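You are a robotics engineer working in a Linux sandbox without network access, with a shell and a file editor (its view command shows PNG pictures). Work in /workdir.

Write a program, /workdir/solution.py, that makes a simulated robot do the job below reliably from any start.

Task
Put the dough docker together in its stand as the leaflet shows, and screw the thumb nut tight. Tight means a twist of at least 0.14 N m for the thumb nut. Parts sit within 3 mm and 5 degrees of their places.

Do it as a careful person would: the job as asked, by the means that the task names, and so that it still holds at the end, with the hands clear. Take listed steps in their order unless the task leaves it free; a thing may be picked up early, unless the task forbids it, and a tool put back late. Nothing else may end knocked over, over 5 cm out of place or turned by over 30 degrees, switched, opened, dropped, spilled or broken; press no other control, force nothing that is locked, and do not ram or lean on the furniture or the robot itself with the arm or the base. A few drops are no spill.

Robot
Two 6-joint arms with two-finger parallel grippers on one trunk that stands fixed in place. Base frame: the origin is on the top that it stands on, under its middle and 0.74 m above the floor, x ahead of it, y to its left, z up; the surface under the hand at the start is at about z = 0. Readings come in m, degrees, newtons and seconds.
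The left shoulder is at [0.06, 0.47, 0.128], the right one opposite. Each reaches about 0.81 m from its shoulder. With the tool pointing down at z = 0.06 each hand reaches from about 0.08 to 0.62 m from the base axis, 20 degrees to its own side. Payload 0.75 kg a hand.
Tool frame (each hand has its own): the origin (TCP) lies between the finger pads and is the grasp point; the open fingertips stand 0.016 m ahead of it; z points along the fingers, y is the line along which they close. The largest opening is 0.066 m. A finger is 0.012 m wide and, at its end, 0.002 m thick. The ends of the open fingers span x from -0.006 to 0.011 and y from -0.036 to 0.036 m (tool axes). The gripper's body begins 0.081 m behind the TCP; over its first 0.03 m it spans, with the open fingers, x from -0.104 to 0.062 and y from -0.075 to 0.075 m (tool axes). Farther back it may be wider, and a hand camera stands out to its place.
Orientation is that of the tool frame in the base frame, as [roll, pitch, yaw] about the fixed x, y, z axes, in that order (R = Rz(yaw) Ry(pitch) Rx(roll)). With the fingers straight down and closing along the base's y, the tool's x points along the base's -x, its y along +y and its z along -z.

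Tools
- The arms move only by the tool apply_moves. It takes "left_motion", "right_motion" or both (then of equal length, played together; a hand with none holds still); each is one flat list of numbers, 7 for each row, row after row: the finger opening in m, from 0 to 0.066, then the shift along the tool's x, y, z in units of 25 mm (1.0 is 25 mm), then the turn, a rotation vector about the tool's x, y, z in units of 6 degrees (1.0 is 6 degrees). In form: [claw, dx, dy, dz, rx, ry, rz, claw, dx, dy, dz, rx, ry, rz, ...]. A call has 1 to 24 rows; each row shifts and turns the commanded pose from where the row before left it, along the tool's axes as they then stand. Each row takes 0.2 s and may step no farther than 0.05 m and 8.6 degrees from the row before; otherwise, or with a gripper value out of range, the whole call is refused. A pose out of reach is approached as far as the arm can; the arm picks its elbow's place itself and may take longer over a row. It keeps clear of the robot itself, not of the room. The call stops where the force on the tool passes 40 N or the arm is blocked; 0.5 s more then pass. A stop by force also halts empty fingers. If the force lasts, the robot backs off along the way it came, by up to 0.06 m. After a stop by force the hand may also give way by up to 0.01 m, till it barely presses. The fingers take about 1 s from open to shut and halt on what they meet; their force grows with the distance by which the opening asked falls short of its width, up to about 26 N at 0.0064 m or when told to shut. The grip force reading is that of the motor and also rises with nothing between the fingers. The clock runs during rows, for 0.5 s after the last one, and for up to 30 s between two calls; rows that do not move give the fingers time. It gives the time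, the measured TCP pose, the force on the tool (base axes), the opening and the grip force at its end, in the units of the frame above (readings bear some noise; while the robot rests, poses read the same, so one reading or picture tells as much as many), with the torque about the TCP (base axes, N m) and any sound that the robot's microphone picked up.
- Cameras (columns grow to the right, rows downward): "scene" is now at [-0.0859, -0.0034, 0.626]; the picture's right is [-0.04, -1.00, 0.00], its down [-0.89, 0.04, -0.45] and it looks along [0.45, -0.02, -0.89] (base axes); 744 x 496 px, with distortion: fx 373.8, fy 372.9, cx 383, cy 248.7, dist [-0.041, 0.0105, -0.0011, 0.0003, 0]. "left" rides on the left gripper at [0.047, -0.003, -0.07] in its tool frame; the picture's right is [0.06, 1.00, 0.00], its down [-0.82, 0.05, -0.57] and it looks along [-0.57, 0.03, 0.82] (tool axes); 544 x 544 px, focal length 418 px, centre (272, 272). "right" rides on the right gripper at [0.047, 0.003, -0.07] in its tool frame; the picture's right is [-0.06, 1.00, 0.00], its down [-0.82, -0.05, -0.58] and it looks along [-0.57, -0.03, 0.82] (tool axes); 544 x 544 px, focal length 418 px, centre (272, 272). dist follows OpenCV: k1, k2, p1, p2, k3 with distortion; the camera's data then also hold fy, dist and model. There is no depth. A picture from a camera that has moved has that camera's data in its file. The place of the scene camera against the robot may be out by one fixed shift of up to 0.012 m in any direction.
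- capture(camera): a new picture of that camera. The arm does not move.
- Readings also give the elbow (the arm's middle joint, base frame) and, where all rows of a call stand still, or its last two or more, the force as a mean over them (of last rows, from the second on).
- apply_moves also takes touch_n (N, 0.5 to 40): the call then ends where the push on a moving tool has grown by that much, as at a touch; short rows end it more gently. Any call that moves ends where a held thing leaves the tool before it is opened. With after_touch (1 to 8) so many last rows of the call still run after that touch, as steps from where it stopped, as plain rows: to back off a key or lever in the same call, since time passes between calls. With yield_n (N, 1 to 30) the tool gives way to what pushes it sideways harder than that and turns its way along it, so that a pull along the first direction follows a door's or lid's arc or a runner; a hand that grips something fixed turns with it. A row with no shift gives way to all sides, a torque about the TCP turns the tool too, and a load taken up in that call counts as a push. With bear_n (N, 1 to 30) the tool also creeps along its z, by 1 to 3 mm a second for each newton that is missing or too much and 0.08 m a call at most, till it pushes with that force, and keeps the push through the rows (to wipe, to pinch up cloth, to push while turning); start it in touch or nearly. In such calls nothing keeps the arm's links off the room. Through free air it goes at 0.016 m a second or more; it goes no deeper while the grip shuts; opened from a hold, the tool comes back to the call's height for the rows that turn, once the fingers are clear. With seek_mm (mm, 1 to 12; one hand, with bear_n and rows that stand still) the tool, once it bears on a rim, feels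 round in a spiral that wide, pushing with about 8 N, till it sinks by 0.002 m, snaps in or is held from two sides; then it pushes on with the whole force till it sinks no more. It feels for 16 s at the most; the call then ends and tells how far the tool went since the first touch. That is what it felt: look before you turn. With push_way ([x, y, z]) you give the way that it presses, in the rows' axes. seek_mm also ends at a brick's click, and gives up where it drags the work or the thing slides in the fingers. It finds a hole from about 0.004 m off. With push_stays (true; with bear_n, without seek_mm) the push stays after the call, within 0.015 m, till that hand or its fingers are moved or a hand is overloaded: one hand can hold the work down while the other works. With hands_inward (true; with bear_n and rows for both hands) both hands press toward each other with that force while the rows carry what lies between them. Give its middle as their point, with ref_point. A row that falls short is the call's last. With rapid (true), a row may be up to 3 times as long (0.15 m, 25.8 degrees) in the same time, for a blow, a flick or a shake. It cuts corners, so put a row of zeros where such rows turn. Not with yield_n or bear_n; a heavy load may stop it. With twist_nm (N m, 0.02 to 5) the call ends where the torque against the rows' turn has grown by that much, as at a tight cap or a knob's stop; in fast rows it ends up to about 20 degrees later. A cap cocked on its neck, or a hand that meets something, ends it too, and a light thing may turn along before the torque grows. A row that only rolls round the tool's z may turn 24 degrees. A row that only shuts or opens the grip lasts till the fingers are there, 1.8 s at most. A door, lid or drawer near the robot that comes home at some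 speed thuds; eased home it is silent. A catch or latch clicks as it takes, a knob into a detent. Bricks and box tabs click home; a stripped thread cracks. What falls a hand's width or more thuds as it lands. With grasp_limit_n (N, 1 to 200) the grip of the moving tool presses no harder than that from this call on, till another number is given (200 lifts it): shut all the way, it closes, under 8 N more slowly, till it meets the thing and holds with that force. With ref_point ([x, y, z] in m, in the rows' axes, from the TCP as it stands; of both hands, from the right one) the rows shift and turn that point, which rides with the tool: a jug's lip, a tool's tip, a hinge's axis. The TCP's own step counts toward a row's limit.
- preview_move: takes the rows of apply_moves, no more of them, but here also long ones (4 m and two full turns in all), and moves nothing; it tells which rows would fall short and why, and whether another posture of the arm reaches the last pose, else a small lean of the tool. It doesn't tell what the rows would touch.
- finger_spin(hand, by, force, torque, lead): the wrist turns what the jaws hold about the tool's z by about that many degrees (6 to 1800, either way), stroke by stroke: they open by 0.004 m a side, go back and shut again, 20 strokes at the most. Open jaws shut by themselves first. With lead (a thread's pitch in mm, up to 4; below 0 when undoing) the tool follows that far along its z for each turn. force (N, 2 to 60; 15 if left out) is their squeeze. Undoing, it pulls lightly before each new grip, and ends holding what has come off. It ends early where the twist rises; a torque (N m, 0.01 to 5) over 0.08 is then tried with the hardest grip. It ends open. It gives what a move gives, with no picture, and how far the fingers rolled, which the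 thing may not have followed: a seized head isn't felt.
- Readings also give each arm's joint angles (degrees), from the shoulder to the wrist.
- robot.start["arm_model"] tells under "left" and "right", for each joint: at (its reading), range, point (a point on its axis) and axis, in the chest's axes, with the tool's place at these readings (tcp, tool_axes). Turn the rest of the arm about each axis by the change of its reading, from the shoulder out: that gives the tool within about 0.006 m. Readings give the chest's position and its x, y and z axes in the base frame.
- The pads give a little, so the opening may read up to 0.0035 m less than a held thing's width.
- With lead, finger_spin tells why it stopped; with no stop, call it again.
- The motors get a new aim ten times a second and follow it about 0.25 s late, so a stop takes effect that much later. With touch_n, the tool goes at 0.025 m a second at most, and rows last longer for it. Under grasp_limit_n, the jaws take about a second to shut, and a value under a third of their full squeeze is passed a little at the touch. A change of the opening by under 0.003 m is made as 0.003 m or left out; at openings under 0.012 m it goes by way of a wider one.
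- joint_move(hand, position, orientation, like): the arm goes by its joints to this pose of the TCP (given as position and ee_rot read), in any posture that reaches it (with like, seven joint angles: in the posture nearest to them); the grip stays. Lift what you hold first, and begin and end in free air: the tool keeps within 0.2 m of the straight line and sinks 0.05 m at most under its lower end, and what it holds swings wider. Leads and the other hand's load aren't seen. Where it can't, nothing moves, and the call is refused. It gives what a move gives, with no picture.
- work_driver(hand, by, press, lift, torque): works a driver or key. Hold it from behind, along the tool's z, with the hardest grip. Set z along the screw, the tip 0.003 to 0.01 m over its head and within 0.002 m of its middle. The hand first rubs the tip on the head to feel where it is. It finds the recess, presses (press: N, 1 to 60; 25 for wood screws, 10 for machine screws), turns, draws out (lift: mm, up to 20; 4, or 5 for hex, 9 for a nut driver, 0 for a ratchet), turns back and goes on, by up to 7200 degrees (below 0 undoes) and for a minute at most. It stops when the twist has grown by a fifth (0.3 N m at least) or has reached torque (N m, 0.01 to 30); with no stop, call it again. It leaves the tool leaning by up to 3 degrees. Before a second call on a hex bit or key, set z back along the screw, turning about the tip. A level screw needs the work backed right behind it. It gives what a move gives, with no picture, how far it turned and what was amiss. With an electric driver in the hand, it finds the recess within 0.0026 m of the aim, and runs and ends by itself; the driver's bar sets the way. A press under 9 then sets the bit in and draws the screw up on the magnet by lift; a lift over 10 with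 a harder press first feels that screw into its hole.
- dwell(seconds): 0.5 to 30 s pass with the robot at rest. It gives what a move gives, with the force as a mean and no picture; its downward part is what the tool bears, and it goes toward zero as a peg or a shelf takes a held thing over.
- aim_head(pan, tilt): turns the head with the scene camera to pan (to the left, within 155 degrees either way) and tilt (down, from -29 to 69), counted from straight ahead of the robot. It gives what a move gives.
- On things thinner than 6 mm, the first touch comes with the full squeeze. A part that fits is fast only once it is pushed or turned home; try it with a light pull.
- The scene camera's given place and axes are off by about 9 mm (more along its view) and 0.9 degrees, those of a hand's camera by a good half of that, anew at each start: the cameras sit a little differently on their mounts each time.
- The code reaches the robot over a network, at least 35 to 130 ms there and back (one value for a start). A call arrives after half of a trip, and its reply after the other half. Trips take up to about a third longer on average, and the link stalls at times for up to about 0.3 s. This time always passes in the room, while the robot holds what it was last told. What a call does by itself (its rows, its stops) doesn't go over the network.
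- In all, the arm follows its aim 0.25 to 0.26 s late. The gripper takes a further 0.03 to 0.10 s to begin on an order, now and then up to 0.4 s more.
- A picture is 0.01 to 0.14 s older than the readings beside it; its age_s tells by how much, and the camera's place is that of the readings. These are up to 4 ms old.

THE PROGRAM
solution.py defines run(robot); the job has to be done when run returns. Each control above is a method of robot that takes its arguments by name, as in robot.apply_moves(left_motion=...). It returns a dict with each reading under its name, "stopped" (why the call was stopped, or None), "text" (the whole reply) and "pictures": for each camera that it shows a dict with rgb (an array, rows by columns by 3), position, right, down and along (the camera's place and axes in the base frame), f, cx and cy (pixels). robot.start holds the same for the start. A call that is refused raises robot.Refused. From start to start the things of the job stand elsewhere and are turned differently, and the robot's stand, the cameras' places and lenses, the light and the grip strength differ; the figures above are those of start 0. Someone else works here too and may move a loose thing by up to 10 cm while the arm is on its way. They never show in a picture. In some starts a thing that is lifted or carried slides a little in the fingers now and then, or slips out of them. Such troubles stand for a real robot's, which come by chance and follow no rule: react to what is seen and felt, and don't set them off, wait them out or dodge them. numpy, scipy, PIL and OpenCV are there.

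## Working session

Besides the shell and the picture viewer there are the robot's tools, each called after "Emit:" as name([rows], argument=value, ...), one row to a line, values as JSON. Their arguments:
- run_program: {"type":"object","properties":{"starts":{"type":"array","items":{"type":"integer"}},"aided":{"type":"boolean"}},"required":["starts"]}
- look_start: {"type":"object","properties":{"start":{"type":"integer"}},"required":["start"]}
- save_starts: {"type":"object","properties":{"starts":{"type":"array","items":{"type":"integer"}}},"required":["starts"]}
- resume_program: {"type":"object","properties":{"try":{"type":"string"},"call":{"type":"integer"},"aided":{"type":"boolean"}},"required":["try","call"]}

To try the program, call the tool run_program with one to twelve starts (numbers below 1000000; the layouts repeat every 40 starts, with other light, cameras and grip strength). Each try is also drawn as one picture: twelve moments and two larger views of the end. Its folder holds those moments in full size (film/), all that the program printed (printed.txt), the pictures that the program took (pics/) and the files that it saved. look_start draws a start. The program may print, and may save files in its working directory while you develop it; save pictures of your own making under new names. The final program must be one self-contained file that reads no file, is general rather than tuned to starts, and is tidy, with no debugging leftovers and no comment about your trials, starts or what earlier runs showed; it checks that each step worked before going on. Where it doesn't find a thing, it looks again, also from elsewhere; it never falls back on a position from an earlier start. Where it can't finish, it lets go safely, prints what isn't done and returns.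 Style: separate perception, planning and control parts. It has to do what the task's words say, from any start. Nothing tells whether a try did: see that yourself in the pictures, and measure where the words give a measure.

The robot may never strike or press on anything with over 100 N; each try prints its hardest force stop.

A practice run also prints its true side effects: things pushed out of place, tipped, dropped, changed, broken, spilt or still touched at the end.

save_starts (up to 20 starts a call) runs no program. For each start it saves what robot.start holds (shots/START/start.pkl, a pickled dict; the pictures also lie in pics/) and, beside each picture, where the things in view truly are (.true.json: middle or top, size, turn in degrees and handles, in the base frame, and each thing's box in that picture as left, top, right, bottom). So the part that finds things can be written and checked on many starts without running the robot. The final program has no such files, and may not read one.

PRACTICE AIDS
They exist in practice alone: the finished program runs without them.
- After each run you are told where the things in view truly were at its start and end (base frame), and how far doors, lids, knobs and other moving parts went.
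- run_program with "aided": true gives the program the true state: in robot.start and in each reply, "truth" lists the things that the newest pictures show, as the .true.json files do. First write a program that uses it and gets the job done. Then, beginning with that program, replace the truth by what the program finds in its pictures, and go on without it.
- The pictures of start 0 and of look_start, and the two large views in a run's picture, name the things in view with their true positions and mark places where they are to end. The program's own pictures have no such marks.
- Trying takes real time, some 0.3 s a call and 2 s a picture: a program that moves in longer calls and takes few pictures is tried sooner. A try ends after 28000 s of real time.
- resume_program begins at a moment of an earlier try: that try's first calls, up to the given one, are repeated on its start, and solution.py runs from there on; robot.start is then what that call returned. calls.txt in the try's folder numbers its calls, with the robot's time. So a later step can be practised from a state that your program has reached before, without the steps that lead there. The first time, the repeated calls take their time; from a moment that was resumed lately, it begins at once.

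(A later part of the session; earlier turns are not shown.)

Emit:
run_program(starts=[80,87,91,93,104,105,106,110,111,115,84,118], aided=true)

```text
start 80: the program ran to its end; ended at 280 s after 247 calls; force stops 0; side effects: none; picture: runs/021_start80/film.png
truly, at the start (base frame, m): end bush middle [0.09, -0.158, 0.009], turned 36.0 degrees; pin wheel middle [-0.022, 0.212, 0.013], turned 72.0 degrees; spacer ring middle [0.133, -0.214, 0.013], turned -12.0 degrees; pin wheel middle [-0.008, 0.302, 0.014], turned 21.0 degrees; spacer ring middle [0.054, -0.313, 0.013], turned -81.0 degrees; pin wheel middle [0.069, 0.164, 0.014], turned 89.0 degrees; spacer ring middle [0.199, -0.312, 0.013], turned 81.0 degrees; pin wheel middle [0.162, 0.287, 0.014], turned -90.0 degrees; spacer ring middle [-0.021, -0.308, 0.01], turned -62.0 degrees; pin wheel middle [0.203, 0.159, 0.014], turned -170.0 degrees; end bush middle [0.073, -0.22, 0.013], turned 73.0 degrees; thumb nut middle [0.008, -0.171, 0.017], turned -114.0 degrees; dough docker leaflet middle [0.389, 0.037, 0.133], turned -87.0 degrees; docker handle middle [0.167, -0.025, 0.084], turned -90.0 degrees; docker stand middle [0.167, -0.01, 0.045], turned -90.0 degrees; blue wheel board middle [0.117, 0.24, 0.004], turned -90.0 degrees
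truly, at the end (base frame, m): end bush middle [0.197, -0.226, 0.013], turned 54.0 degrees; pin wheel middle [0.153, 0.225, 0.014], turned 106.0 degrees; spacer ring middle [0.139, -0.209, 0.013], turned -12.0 degrees; pin wheel middle [0.085, 0.299, 0.014], turned 22.0 degrees; spacer ring middle [0.059, -0.308, 0.013], turned -81.0 degrees; pin wheel middle [0.069, 0.164, 0.014], turned 89.0 degrees; spacer ring middle [0.205, -0.307, 0.013], turned 81.0 degrees; pin wheel middle [0.162, 0.287, 0.014], turned -90.0 degrees; spacer ring middle [0.15, -0.297, 0.013], turned -103.0 degrees; pin wheel middle [0.203, 0.159, 0.014], turned -170.0 degrees; end bush middle [0.079, -0.215, 0.013], turned 73.0 degrees; thumb nut middle [0.185, -0.186, 0.017], turned -153.0 degrees; yellow parts board middle [0.127, -0.238, 0.004], turned -91.0 degrees; blue wheel board middle [0.117, 0.24, 0.004], turned -90.0 degrees; napkin middle [0.312, -0.521, 0.016], its own corners [[0.352, -0.553, 0.001], [0.3, -0.612, 0.016], [0.208, -0.491, 0.001], [0.41, -0.395, 0.001]], 34% lying open; dough docker leaflet middle [0.389, 0.037, 0.133], turned -87.0 degrees
Setback: the spacer ring does not sit well in the fingers.

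start 87: the program ran to its end; ended at 253 s after 211 calls; force stops 0; side effects: none; picture: runs/021_start87/film.png
truly, at the start (base frame, m): end bush middle [0.028, -0.21, 0.013], turned 37.0 degrees; pin wheel middle [-0.027, 0.253, 0.011], turned 135.0 degrees; spacer ring middle [0.147, -0.301, 0.013], turned -32.0 degrees; pin wheel middle [0.072, 0.287, 0.014], turned -90.0 degrees; spacer ring middle [0.176, -0.235, 0.013], turned 117.0 degrees; pin wheel middle [0.077, 0.157, 0.014], turned -126.0 degrees; spacer ring middle [0.227, -0.218, 0.013], turned 106.0 degrees; pin wheel middle [0.149, 0.269, 0.014], turned 87.0 degrees; spacer ring middle [0.125, -0.237, 0.013], turned 83.0 degrees; pin wheel middle [0.216, 0.137, 0.011], turned -4.0 degrees; end bush middle [-0.013, -0.317, 0.012], turned 32.0 degrees; thumb nut middle [0.229, -0.158, 0.014], turned -94.0 degrees; dough docker leaflet middle [0.388, 0.08, 0.133], turned -94.0 degrees; docker handle middle [0.167, -0.024, 0.084], turned -90.0 degrees; docker stand middle [0.167, -0.01, 0.045], turned -90.0 degrees; yellow parts board middle [0.107, -0.24, 0.004], turned -90.0 degrees
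truly, at the end (base frame, m): end bush middle [0.028, -0.21, 0.013], turned 37.0 degrees; pin wheel middle [0.165, 0.199, 0.014], turned -169.0 degrees; spacer ring middle [0.147, -0.301, 0.013], turned -32.0 degrees; pin wheel middle [0.07, 0.288, 0.014], turned -90.0 degrees; spacer ring middle [0.176, -0.235, 0.013], turned 117.0 degrees; pin wheel middle [0.075, 0.158, 0.014], turned -126.0 degrees; spacer ring middle [0.227, -0.218, 0.013], turned 106.0 degrees; pin wheel middle [0.147, 0.269, 0.014], turned 87.0 degrees; spacer ring middle [0.125, -0.237, 0.013], turned 83.0 degrees; pin wheel middle [0.216, 0.262, 0.014], turned -44.0 degrees; end bush middle [0.2, -0.288, 0.013], turned 42.0 degrees; thumb nut middle [0.182, -0.185, 0.017], turned -34.0 degrees; dough docker leaflet middle [0.388, 0.08, 0.133], turned -94.0 degrees; blue wheel board middle [0.115, 0.241, 0.004], turned -90.0 degrees; yellow parts board middle [0.107, -0.24, 0.004], turned -90.0 degrees; napkin middle [0.312, -0.521, 0.016], its own corners [[0.353, -0.553, 0.001], [0.301, -0.612, 0.016], [0.208, -0.491, 0.001], [0.41, -0.395, 0.001]], 34% lying open

start 91: the program ran to its end; ended at 273 s after 230 calls; force stops 0; side effects: none; picture: runs/021_start91/film.png
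truly, at the start (base frame, m): end bush middle [0.105, -0.188, 0.013], turned 55.0 degrees; pin wheel middle [-0.022, 0.197, 0.013], turned -113.0 degrees; spacer ring middle [0.247, -0.298, 0.01], turned 21.0 degrees; pin wheel middle [0.072, 0.287, 0.014], turned -90.0 degrees; spacer ring middle [0.002, -0.32, 0.01], turned 0.0 degrees; pin wheel middle [0.095, 0.183, 0.014], turned -25.0 degrees; spacer ring middle [0.159, -0.175, 0.013], turned 163.0 degrees; pin wheel middle [0.162, 0.287, 0.014], turned -90.0 degrees; spacer ring middle [0.143, -0.326, 0.01], turned -5.0 degrees; pin wheel middle [0.217, 0.21, 0.014], turned -17.0 degrees; end bush middle [0.156, -0.27, 0.013], turned -19.0 degrees; thumb nut middle [-0.036, -0.195, 0.014], turned 97.0 degrees; docker handle middle [0.167, -0.025, 0.084], turned -90.0 degrees; dough docker leaflet middle [0.375, 0.05, 0.133], turned -91.0 degrees; docker stand middle [0.167, -0.01, 0.045], turned -90.0 degrees; blue wheel board middle [0.117, 0.24, 0.004], turned -90.0 degrees
truly, at the end (base frame, m): end bush middle [0.108, -0.191, 0.013], turned 54.0 degrees; pin wheel middle [0.153, 0.219, 0.014], turned -92.0 degrees; spacer ring middle [0.22, -0.294, 0.013], turned -26.0 degrees; pin wheel middle [0.072, 0.287, 0.014], turned -90.0 degrees; spacer ring middle [0.111, -0.296, 0.013], turned -6.0 degrees; pin wheel middle [0.095, 0.183, 0.014], turned -25.0 degrees; spacer ring middle [0.162, -0.179, 0.013], turned 162.0 degrees; pin wheel middle [0.162, 0.287, 0.014], turned -90.0 degrees; spacer ring middle [0.19, -0.298, 0.013], turned 135.0 degrees; pin wheel middle [0.217, 0.21, 0.014], turned -17.0 degrees; end bush middle [0.157, -0.274, 0.013], turned -21.0 degrees; thumb nut middle [0.193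, -0.227, 0.017], turned 79.0 degrees; dough docker leaflet middle [0.375, 0.05, 0.133], turned -91.0 degrees; yellow parts board middle [0.109, -0.243, 0.004], turned -92.0 degrees; napkin middle [0.312, -0.521, 0.016], its own corners [[0.352, -0.553, 0.001], [0.3, -0.612, 0.016], [0.208, -0.491, 0.001], [0.41, -0.395, 0.001]], 34% lying open; blue wheel board middle [0.117, 0.24, 0.004], turned -90.0 degrees

start 93: the program ran to its end; ended at 281 s after 231 calls; force stops 0; side effects: none; picture: runs/021_start93/film.png
truly, at the start (base frame, m): end bush middle [0.213, -0.224, 0.013], turned 60.0 degrees; pin wheel middle [-0.002, 0.243, 0.014], turned -58.0 degrees; spacer ring middle [0.07, -0.176, 0.013], turned 108.0 degrees; pin wheel middle [0.077, 0.297, 0.014], turned -93.0 degrees; spacer ring middle [0.051, -0.271, 0.013], turned 103.0 degrees; pin wheel middle [0.118, 0.201, 0.014], turned -93.0 degrees; spacer ring middle [0.238, -0.175, 0.011], turned 84.0 degrees; pin wheel middle [0.151, 0.28, 0.014], turned 56.0 degrees; spacer ring middle [0.102, -0.279, 0.013], turned -118.0 degrees; pin wheel middle [0.204, 0.155, 0.014], turned -93.0 degrees; end bush middle [-0.011, -0.165, 0.01], turned -2.0 degrees; thumb nut middle [0.255, -0.283, 0.013], turned 87.0 degrees; dough docker leaflet middle [0.395, 0.048, 0.133], turned -95.0 degrees; docker handle middle [0.167, -0.024, 0.084], turned -90.0 degrees; docker stand middle [0.167, -0.01, 0.045], turned -90.0 degrees; blue wheel board middle [0.12, 0.248, 0.004], turned -93.0 degrees
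truly, at the end (base frame, m): end bush middle [0.215, -0.227, 0.013], turned 59.0 degrees; pin wheel middle [0.22, 0.244, 0.014], turned -14.0 degrees; spacer ring middle [0.072, -0.177, 0.013], turned 108.0 degrees; pin wheel middle [0.077, 0.297, 0.014], turned -93.0 degrees; spacer ring middle [0.053, -0.271, 0.013], turned 102.0 degrees; pin wheel middle [0.118, 0.201, 0.014], turned -93.0 degrees; spacer ring middle [0.174, -0.187, 0.013], turned -89.0 degrees; pin wheel middle [0.151, 0.28, 0.014], turned 56.0 degrees; spacer ring middle [0.104, -0.28, 0.013], turned -119.0 degrees; pin wheel middle [0.204, 0.155, 0.014], turned -93.0 degrees; end bush middle [0.158, -0.264, 0.013], turned 44.0 degrees; thumb nut middle [0.215, -0.298, 0.017], turned -14.0 degrees; napkin middle [0.312, -0.521, 0.016], its own corners [[0.353, -0.553, 0.001], [0.301, -0.612, 0.016], [0.208, -0.491, 0.001], [0.41, -0.395, 0.001]], 34% lying open; blue wheel board middle [0.12, 0.248, 0.004], turned -93.0 degrees; dough docker leaflet middle [0.395, 0.048, 0.133], turned -95.0 degrees; yellow parts board middle [0.103, -0.245, 0.004], turned -89.0 degrees
Setback: the fingers missed the thumb nut.

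start 104: the program ran to its end; ended at 177 s after 143 calls; force stops 0; side effects: none; picture: runs/021_start104/film.png
truly, at the start (base frame, m): end bush middle [0.122, -0.208, 0.013], turned 0.0 degrees; pin wheel middle [0.079, 0.143, 0.014], turned -90.0 degrees; spacer ring middle [0.267, -0.353, 0.013], turned -114.0 degrees; pin wheel middle [0.105, 0.254, 0.014], turned -112.0 degrees; spacer ring middle [0.219, -0.228, 0.013], turned 170.0 degrees; pin wheel middle [0.167, 0.143, 0.014], turned -90.0 degrees; spacer ring middle [0.056, -0.27, 0.013], turned 156.0 degrees; pin wheel middle [0.212, 0.237, 0.014], turned -90.0 degrees; spacer ring middle [0.062, -0.229, 0.013], turned 104.0 degrees; pin wheel middle [0.243, 0.108, 0.014], turned 152.0 degrees; end bush middle [0.272, -0.229, 0.013], turned -99.0 degrees; thumb nut middle [0.119, -0.365, 0.013], turned 90.0 degrees; yellow parts board middle [0.173, -0.282, 0.004], turned -91.0 degrees; docker handle middle [0.217, -0.075, 0.084], turned -90.0 degrees; napkin middle [0.362, -0.571, 0.016], its own corners [[0.402, -0.603, 0.001], [0.35, -0.662, 0.016], [0.258, -0.541, 0.001], [0.46, -0.445, 0.001]], 34% lying open; dough docker leaflet middle [0.435, 0.005, 0.133], turned -91.0 degrees
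truly, at the end (base frame, m): end bush middle [0.157, -0.231, 0.013], turned -6.0 degrees; pin wheel middle [0.079, 0.143, 0.014], turned -90.0 degrees; spacer ring middle [0.267, -0.353, 0.013], turned -114.0 degrees; pin wheel middle [0.105, 0.254, 0.014], turned -112.0 degrees; spacer ring middle [0.219, -0.228, 0.013], turned 170.0 degrees; pin wheel middle [0.167, 0.143, 0.014], turned -90.0 degrees; spacer ring middle [0.056, -0.27, 0.013], turned 156.0 degrees; pin wheel middle [0.212, 0.237, 0.014], turned -90.0 degrees; spacer ring middle [0.062, -0.229, 0.013], turned 104.0 degrees; pin wheel middle [0.243, 0.108, 0.014], turned 152.0 degrees; end bush middle [0.272, -0.229, 0.013], turned -99.0 degrees; thumb nut middle [0.111, -0.33, 0.017], turned 104.0 degrees; yellow parts board middle [0.173, -0.282, 0.004], turned -91.0 degrees; docker handle middle [0.217, -0.075, 0.084], turned -90.0 degrees; blue wheel board middle [0.167, 0.19, 0.004], turned -90.0 degrees; docker stand middle [0.217, -0.06, 0.045], turned -90.0 degrees

start 105: the program ran to its end; ended at 226 s after 202 calls; force stops 0; side effects: none; picture: runs/021_start105/film.png
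truly, at the start (base frame, m): end bush middle [0.021, -0.199, 0.013], turned 135.0 degrees; pin wheel middle [0.008, 0.22, 0.014], turned -141.0 degrees; spacer ring middle [0.158, -0.257, 0.013], turned -107.0 degrees; pin wheel middle [0.074, 0.292, 0.014], turned -93.0 degrees; spacer ring middle [-0.034, -0.265, 0.01], turned -20.0 degrees; pin wheel middle [0.094, 0.203, 0.014], turned 86.0 degrees; spacer ring middle [0.197, -0.229, 0.013], turned 74.0 degrees; pin wheel middle [0.164, 0.287, 0.014], turned -93.0 degrees; spacer ring middle [0.033, -0.293, 0.013], turned -144.0 degrees; pin wheel middle [0.207, 0.148, 0.014], turned 163.0 degrees; end bush middle [0.103, -0.176, 0.012], turned -93.0 degrees; thumb nut middle [0.208, -0.183, 0.017], turned 32.0 degrees; dough docker leaflet middle [0.389, 0.087, 0.133], turned -86.0 degrees; docker handle middle [0.167, -0.024, 0.084], turned -90.0 degrees; docker stand middle [0.167, -0.01, 0.045], turned -90.0 degrees; blue wheel board middle [0.116, 0.243, 0.004], turned -93.0 degrees
truly, at the end (base frame, m): end bush middle [0.097, -0.261, 0.013], turned 107.0 degrees; pin wheel middle [0.183, 0.219, 0.014], turned -75.0 degrees; spacer ring middle [0.158, -0.256, 0.013], turned -108.0 degrees; pin wheel middle [0.074, 0.292, 0.014], turned -93.0 degrees; spacer ring middle [0.131, -0.31, 0.013], turned -8.0 degrees; pin wheel middle [0.094, 0.203, 0.014], turned 86.0 degrees; spacer ring middle [0.198, -0.228, 0.013], turned 73.0 degrees; pin wheel middle [0.164, 0.287, 0.014], turned -93.0 degrees; spacer ring middle [0.033, -0.291, 0.013], turned -144.0 degrees; pin wheel middle [0.207, 0.148, 0.014], turned 163.0 degrees; end bush middle [0.218, -0.287, 0.013], turned -39.0 degrees; thumb nut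 middle [0.209, -0.182, 0.017], turned 31.0 degrees; dough docker leaflet middle [0.389, 0.087, 0.133], turned -86.0 degrees; blue wheel board middle [0.116, 0.243, 0.004], turned -93.0 degrees; yellow parts board middle [0.106, -0.252, 0.004], turned -91.0 degrees; napkin middle [0.312, -0.521, 0.016], its own corners [[0.353, -0.553, 0.001], [0.301, -0.612, 0.016], [0.208, -0.491, 0.001], [0.41, -0.395, 0.001]], 34% lying open

start 106: the program ran to its end; ended at 285 s after 245 calls; force stops 0; side effects: none; picture: runs/021_start106/film.png
truly, at the start (base frame, m): end bush middle [0.215, -0.3, 0.01], turned -30.0 degrees; pin wheel middle [-0.014, 0.301, 0.014], turned 37.0 degrees; spacer ring middle [-0.015, -0.301, 0.01], turned 163.0 degrees; pin wheel middle [0.065, 0.288, 0.014], turned -90.0 degrees; spacer ring middle [0.162, -0.253, 0.013], turned -51.0 degrees; pin wheel middle [0.03, 0.186, 0.014], turned 33.0 degrees; spacer ring middle [0.117, -0.313, 0.01], turned 56.0 degrees; pin wheel middle [0.155, 0.288, 0.014], turned -90.0 degrees; spacer ring middle [-0.032, -0.179, 0.01], turned -90.0 degrees; pin wheel middle [0.176, 0.152, 0.014], turned -87.0 degrees; end bush middle [0.196, -0.166, 0.013], turned -68.0 degrees; thumb nut middle [0.247, -0.156, 0.014], turned -3.0 degrees; napkin middle [0.312, -0.521, 0.016], its own corners [[0.353, -0.553, 0.001], [0.301, -0.612, 0.016], [0.208, -0.491, 0.001], [0.41, -0.395, 0.001]], 34% lying open; yellow parts board middle [0.115, -0.232, 0.004], turned -81.0 degrees; docker handle middle [0.167, -0.024, 0.084], turned -90.0 degrees; dough docker leaflet middle [0.393, 0.097, 0.133], turned -95.0 degrees
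truly, at the end (base frame, m): end bush middle [0.215, -0.301, 0.01], turned -29.0 degrees; pin wheel middle [0.146, 0.218, 0.014], turned 121.0 degrees; spacer ring middle [0.126, -0.265, 0.013], turned 165.0 degrees; pin wheel middle [0.07, 0.286, 0.014], turned -91.0 degrees; spacer ring middle [0.162, -0.253, 0.013], turned -51.0 degrees; pin wheel middle [0.034, 0.185, 0.014], turned 32.0 degrees; spacer ring middle [0.218, -0.254, 0.013], turned 57.0 degrees; pin wheel middle [0.16, 0.285, 0.014], turned -91.0 degrees; spacer ring middle [0.152, -0.207, 0.013], turned -59.0 degrees; pin wheel middle [0.18, 0.149, 0.014], turned -87.0 degrees; end bush middle [0.196, -0.165, 0.013], turned -68.0 degrees; thumb nut middle [0.228, -0.216, 0.017], turned 26.0 degrees; dough docker leaflet middle [0.396, 0.098, 0.133], turned -94.0 degrees; yellow parts board middle [0.115, -0.232, 0.004], turned -81.0 degrees; blue wheel board middle [0.115, 0.238, 0.004], turned -91.0 degrees; napkin middle [0.312, -0.521, 0.016], its own corners [[0.353, -0.553, 0.001], [0.301, -0.612, 0.016], [0.208, -0.491, 0.001], [0.41, -0.395, 0.001]], 34% lying open
Setback: there is no thumb nut where one seemed to lie.

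start 110: the program ran to its end; ended at 305 s after 258 calls; force stops 0; side effects: none; picture: runs/021_start110/film.png
truly, at the start (base frame, m): end bush middle [0.181, -0.274, 0.013], turned -171.0 degrees; pin wheel middle [0.019, 0.212, 0.014], turned -8.0 degrees; spacer ring middle [0.229, -0.303, 0.01], turned -24.0 degrees; pin wheel middle [0.121, 0.288, 0.014], turned 165.0 degrees; spacer ring middle [0.091, -0.166, 0.013], turned -76.0 degrees; pin wheel middle [0.106, 0.207, 0.014], turned 145.0 degrees; spacer ring middle [0.005, -0.319, 0.01], turned 75.0 degrees; pin wheel middle [-0.001, 0.294, 0.014], turned 44.0 degrees; spacer ring middle [0.232, -0.156, 0.013], turned -53.0 degrees; pin wheel middle [0.212, 0.194, 0.014], turned -91.0 degrees; end bush middle [0.003, -0.219, 0.013], turned 37.0 degrees; thumb nut middle [0.167, -0.22, 0.017], turned 169.0 degrees; dough docker leaflet middle [0.394, 0.08, 0.133], turned -85.0 degrees; docker handle middle [0.167, -0.024, 0.084], turned -90.0 degrees; docker stand middle [0.167, -0.01, 0.045], turned -90.0 degrees; yellow parts board middle [0.104, -0.231, 0.004], turned -86.0 degrees
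truly, at the end (base frame, m): end bush middle [0.181, -0.274, 0.013], turned -171.0 degrees; pin wheel middle [0.228, 0.299, 0.014], turned 30.0 degrees; spacer ring middle [0.225, -0.276, 0.013], turned -54.0 degrees; pin wheel middle [0.114, 0.291, 0.014], turned 164.0 degrees; spacer ring middle [0.091, -0.166, 0.013], turned -76.0 degrees; pin wheel middle [0.106, 0.207, 0.014], turned 145.0 degrees; spacer ring middle [0.131, -0.282, 0.013], turned 65.0 degrees; pin wheel middle [0.155, 0.279, 0.014], turned -61.0 degrees; spacer ring middle [0.215, -0.165, 0.013], turned -50.0 degrees; pin wheel middle [0.212, 0.194, 0.014], turned -91.0 degrees; end bush middle [0.217, -0.22, 0.013], turned -25.0 degrees; thumb nut middle [0.166, -0.22, 0.017], turned 169.0 degrees; dough docker leaflet middle [0.394, 0.08, 0.133], turned -85.0 degrees; blue wheel board middle [0.125, 0.242, 0.004], turned -91.0 degrees; napkin middle [0.312, -0.521, 0.016], its own corners [[0.353, -0.553, 0.001], [0.301, -0.612, 0.016], [0.208, -0.491, 0.001], [0.41, -0.395, 0.001]], 34% lying open; yellow parts board middle [0.104, -0.231, 0.004], turned -86.0 degrees
Setback: the left arm was stopped: stopped in row 14 (left hand): the held thing left the tool; the commanded pose is now the measured one.

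start 111: the program ran to its end; ended at 293 s after 263 calls; force stops 0; side effects: none; picture: runs/021_start111/film.png
truly, at the start (base frame, m): end bush middle [0.029, -0.162, 0.01], turned 27.0 degrees; pin wheel middle [0.008, 0.181, 0.014], turned -179.0 degrees; spacer ring middle [0.226, -0.199, 0.013], turned -5.0 degrees; pin wheel middle [0.009, 0.304, 0.014], turned -99.0 degrees; spacer ring middle [-0.039, -0.214, 0.01], turned 100.0 degrees; pin wheel middle [0.092, 0.171, 0.014], turned -174.0 degrees; spacer ring middle [0.084, -0.182, 0.013], turned -112.0 degrees; pin wheel middle [0.096, 0.291, 0.014], turned -62.0 degrees; spacer ring middle [0.165, -0.303, 0.013], turned 89.0 degrees; pin wheel middle [0.208, 0.152, 0.014], turned -101.0 degrees; end bush middle [0.228, -0.325, 0.009], turned 164.0 degrees; thumb nut middle [0.158, -0.171, 0.017], turned 158.0 degrees; dough docker leaflet middle [0.365, 0.019, 0.133], turned -89.0 degrees; docker handle middle [0.167, -0.024, 0.084], turned -90.0 degrees; docker stand middle [0.167, -0.01, 0.045], turned -90.0 degrees; blue wheel board middle [0.1, 0.244, 0.004], turned -91.0 degrees
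truly, at the end (base frame, m): end bush middle [0.2, -0.242, 0.013], turned 17.0 degrees; pin wheel middle [0.166, 0.222, 0.014], turned -150.0 degrees; spacer ring middle [0.226, -0.199, 0.013], turned -4.0 degrees; pin wheel middle [0.184, 0.303, 0.014], turned -80.0 degrees; spacer ring middle [0.149, -0.24, 0.013], turned -120.0 degrees; pin wheel middle [0.092, 0.171, 0.014], turned -174.0 degrees; spacer ring middle [0.083, -0.183, 0.013], turned -112.0 degrees; pin wheel middle [0.096, 0.291, 0.014], turned -62.0 degrees; spacer ring middle [0.166, -0.303, 0.013], turned 90.0 degrees; pin wheel middle [0.208, 0.152, 0.014], turned -101.0 degrees; end bush middle [0.219, -0.29, 0.013], turned 179.0 degrees; thumb nut middle [0.157, -0.172, 0.017], turned 158.0 degrees; yellow parts board middle [0.108, -0.245, 0.004], turned -88.0 degrees; napkin middle [0.312, -0.521, 0.016], its own corners [[0.353, -0.553, 0.001], [0.301, -0.612, 0.016], [0.208, -0.491, 0.001], [0.41, -0.395, 0.001]], 34% lying open; blue wheel board middle [0.1, 0.244, 0.004], turned -91.0 degrees; dough docker leaflet middle [0.365, 0.019, 0.133], turned -89.0 degrees
Setback: the fingers missed the end bush.

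start 115: the program ran to its end; ended at 320 s after 261 calls; force stops 0; side effects: none; picture: runs/021_start115/film.png
truly, at the start (base frame, m): end bush middle [0.059, -0.212, 0.012], turned -109.0 degrees; pin wheel middle [0.028, 0.137, 0.013], turned -75.0 degrees; spacer ring middle [0.298, -0.24, 0.01], turned -99.0 degrees; pin wheel middle [0.038, 0.241, 0.014], turned 129.0 degrees; spacer ring middle [0.265, -0.344, 0.013], turned 30.0 degrees; pin wheel middle [0.183, 0.113, 0.014], turned 8.0 degrees; spacer ring middle [0.16, -0.21, 0.01], turned -149.0 degrees; pin wheel middle [0.212, 0.237, 0.014], turned -90.0 degrees; spacer ring middle [0.29, -0.293, 0.013], turned 163.0 degrees; pin wheel middle [0.272, 0.14, 0.014], turned -82.0 degrees; end bush middle [0.123, -0.326, 0.013], turned -153.0 degrees; thumb nut middle [0.234, -0.197, 0.013], turned 175.0 degrees; docker handle middle [0.217, -0.075, 0.084], turned -90.0 degrees; dough docker leaflet middle [0.437, -0.025, 0.133], turned -87.0 degrees; docker stand middle [0.217, -0.06, 0.045], turned -90.0 degrees; blue wheel board middle [0.167, 0.19, 0.004], turned -90.0 degrees
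truly, at the end (base frame, m): end bush middle [0.177, -0.287, 0.013], turned -59.0 degrees; pin wheel middle [0.149, 0.189, 0.014], turned -32.0 degrees; spacer ring middle [0.272, -0.252, 0.013], turned -94.0 degrees; pin wheel middle [0.038, 0.24, 0.014], turned 129.0 degrees; spacer ring middle [0.268, -0.339, 0.013], turned 32.0 degrees; pin wheel middle [0.183, 0.113, 0.014], turned 8.0 degrees; spacer ring middle [0.159, -0.23, 0.013], turned -85.0 degrees; pin wheel middle [0.212, 0.237, 0.014], turned -90.0 degrees; spacer ring middle [0.237, -0.285, 0.013], turned 163.0 degrees; pin wheel middle [0.272, 0.14, 0.014], turned -82.0 degrees; end bush middle [0.126, -0.324, 0.013], turned -152.0 degrees; thumb nut middle [0.218, -0.233, 0.021], turned 15.0 degrees; yellow parts board middle [0.159, -0.287, 0.004], turned -89.0 degrees; docker handle middle [0.217, -0.075, 0.084], turned -90.0 degrees; blue wheel board middle [0.167, 0.19, 0.004], turned -90.0 degrees; docker stand middle [0.217, -0.06, 0.045], turned -90.0 degrees

start 84: the program ran to its end; ended at 273 s after 249 calls; force stops 0; side effects: none; picture: runs/021_start84/film.png
truly, at the start (base frame, m): end bush middle [0.193, -0.174, 0.013], turned -126.0 degrees; pin wheel middle [-0.002, 0.179, 0.014], turned 59.0 degrees; spacer ring middle [0.028, -0.166, 0.01], turned -109.0 degrees; pin wheel middle [0.155, 0.282, 0.014], turned -110.0 degrees; spacer ring middle [-0.011, -0.201, 0.013], turned -20.0 degrees; pin wheel middle [0.083, 0.149, 0.014], turned 70.0 degrees; spacer ring middle [0.149, -0.325, 0.01], turned 120.0 degrees; pin wheel middle [-0.013, 0.291, 0.014], turned 85.0 degrees; spacer ring middle [0.204, -0.328, 0.01], turned -179.0 degrees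; pin wheel middle [0.228, 0.2, 0.014], turned -62.0 degrees; end bush middle [0.01, -0.282, 0.013], turned -88.0 degrees; thumb nut middle [0.048, -0.231, 0.017], turned 156.0 degrees; dough docker leaflet middle [0.389, 0.045, 0.133], turned -90.0 degrees; docker handle middle [0.167, -0.025, 0.084], turned -90.0 degrees; docker stand middle [0.167, -0.01, 0.045], turned -90.0 degrees; yellow parts board middle [0.109, -0.244, 0.004], turned -88.0 degrees
truly, at the end (base frame, m): end bush middle [0.193, -0.173, 0.013], turned -126.0 degrees; pin wheel middle [0.22, 0.277, 0.014], turned 90.0 degrees; spacer ring middle [0.028, -0.165, 0.01], turned -114.0 degrees; pin wheel middle [0.155, 0.282, 0.014], turned -110.0 degrees; spacer ring middle [0.148, -0.242, 0.013], turned -22.0 degrees; pin wheel middle [0.083, 0.149, 0.014], turned 70.0 degrees; spacer ring middle [0.148, -0.324, 0.009], turned 120.0 degrees; pin wheel middle [0.155, 0.195, 0.014], turned 143.0 degrees; spacer ring middle [0.318, -0.311, 0.005], turned -152.0 degrees; pin wheel middle [0.228, 0.2, 0.014], turned -62.0 degrees; end bush middle [0.203, -0.257, 0.013], turned -134.0 degrees; thumb nut middle [0.047, -0.229, 0.017], turned 155.0 degrees; dough docker leaflet middle [0.389, 0.045, 0.133], turned -90.0 degrees; blue wheel board middle [0.121, 0.234, 0.004], turned -89.0 degrees; yellow parts board middle [0.109, -0.242, 0.004], turned -89.0 degrees; napkin middle [0.312, -0.521, 0.016], its own corners [[0.352, -0.553, 0.001], [0.3, -0.612, 0.016], [0.208, -0.491, 0.001], [0.41, -0.395, 0.001]], 34% lying open
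Setback: the spacer ring is no longer where it was.

start 118: the program ran to its end; ended at 214 s after 173 calls; force stops 0; side effects: none; picture: runs/021_start118/film.png
truly, at the start (base frame, m): end bush middle [0.115, -0.304, 0.013], turned 36.0 degrees; pin wheel middle [0.029, 0.193, 0.014], turned -90.0 degrees; spacer ring middle [0.069, -0.159, 0.01], turned -93.0 degrees; pin wheel middle [0.052, 0.271, 0.014], turned -89.0 degrees; spacer ring middle [0.248, -0.213, 0.01], turned -25.0 degrees; pin wheel middle [0.117, 0.193, 0.014], turned -90.0 degrees; spacer ring middle [0.081, -0.21, 0.013], turned 43.0 degrees; pin wheel middle [0.135, 0.286, 0.014], turned 127.0 degrees; spacer ring middle [-0.034, -0.222, 0.01], turned 20.0 degrees; pin wheel middle [0.221, 0.189, 0.014], turned 163.0 degrees; end bush middle [0.024, -0.259, 0.013], turned -106.0 degrees; thumb nut middle [0.183, -0.305, 0.017], turned -50.0 degrees; dough docker leaflet middle [0.394, 0.06, 0.133], turned -96.0 degrees; docker handle middle [0.167, -0.024, 0.084], turned -90.0 degrees; docker stand middle [0.167, -0.01, 0.045], turned -90.0 degrees; blue wheel board middle [0.117, 0.24, 0.004], turned -90.0 degrees
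truly, at the end (base frame, m): end bush middle [0.119, -0.299, 0.013], turned 38.0 degrees; pin wheel middle [0.029, 0.193, 0.014], turned -90.0 degrees; spacer ring middle [0.168, -0.18, 0.013], turned -92.0 degrees; pin wheel middle [0.052, 0.271, 0.014], turned -89.0 degrees; spacer ring middle [0.226, -0.202, 0.013], turned 164.0 degrees; pin wheel middle [0.117, 0.193, 0.014], turned -90.0 degrees; spacer ring middle [0.082, -0.206, 0.013], turned 45.0 degrees; pin wheel middle [0.135, 0.286, 0.014], turned 127.0 degrees; spacer ring middle [0.15, -0.232, 0.013], turned -26.0 degrees; pin wheel middle [0.221, 0.189, 0.014], turned 163.0 degrees; end bush middle [0.027, -0.256, 0.013], turned -105.0 degrees; thumb nut middle [0.187, -0.298, 0.017], turned -48.0 degrees; dough docker leaflet middle [0.394, 0.06, 0.133], turned -96.0 degrees; blue wheel board middle [0.117, 0.24, 0.004], turned -90.0 degrees; yellow parts board middle [0.109, -0.235, 0.004], turned -88.0 degrees; napkin middle [0.312, -0.521, 0.016], its own corners [[0.353, -0.553, 0.001], [0.301, -0.612, 0.016], [0.208, -0.491, 0.001], [0.41, -0.395, 0.001]], 34% lying open
```

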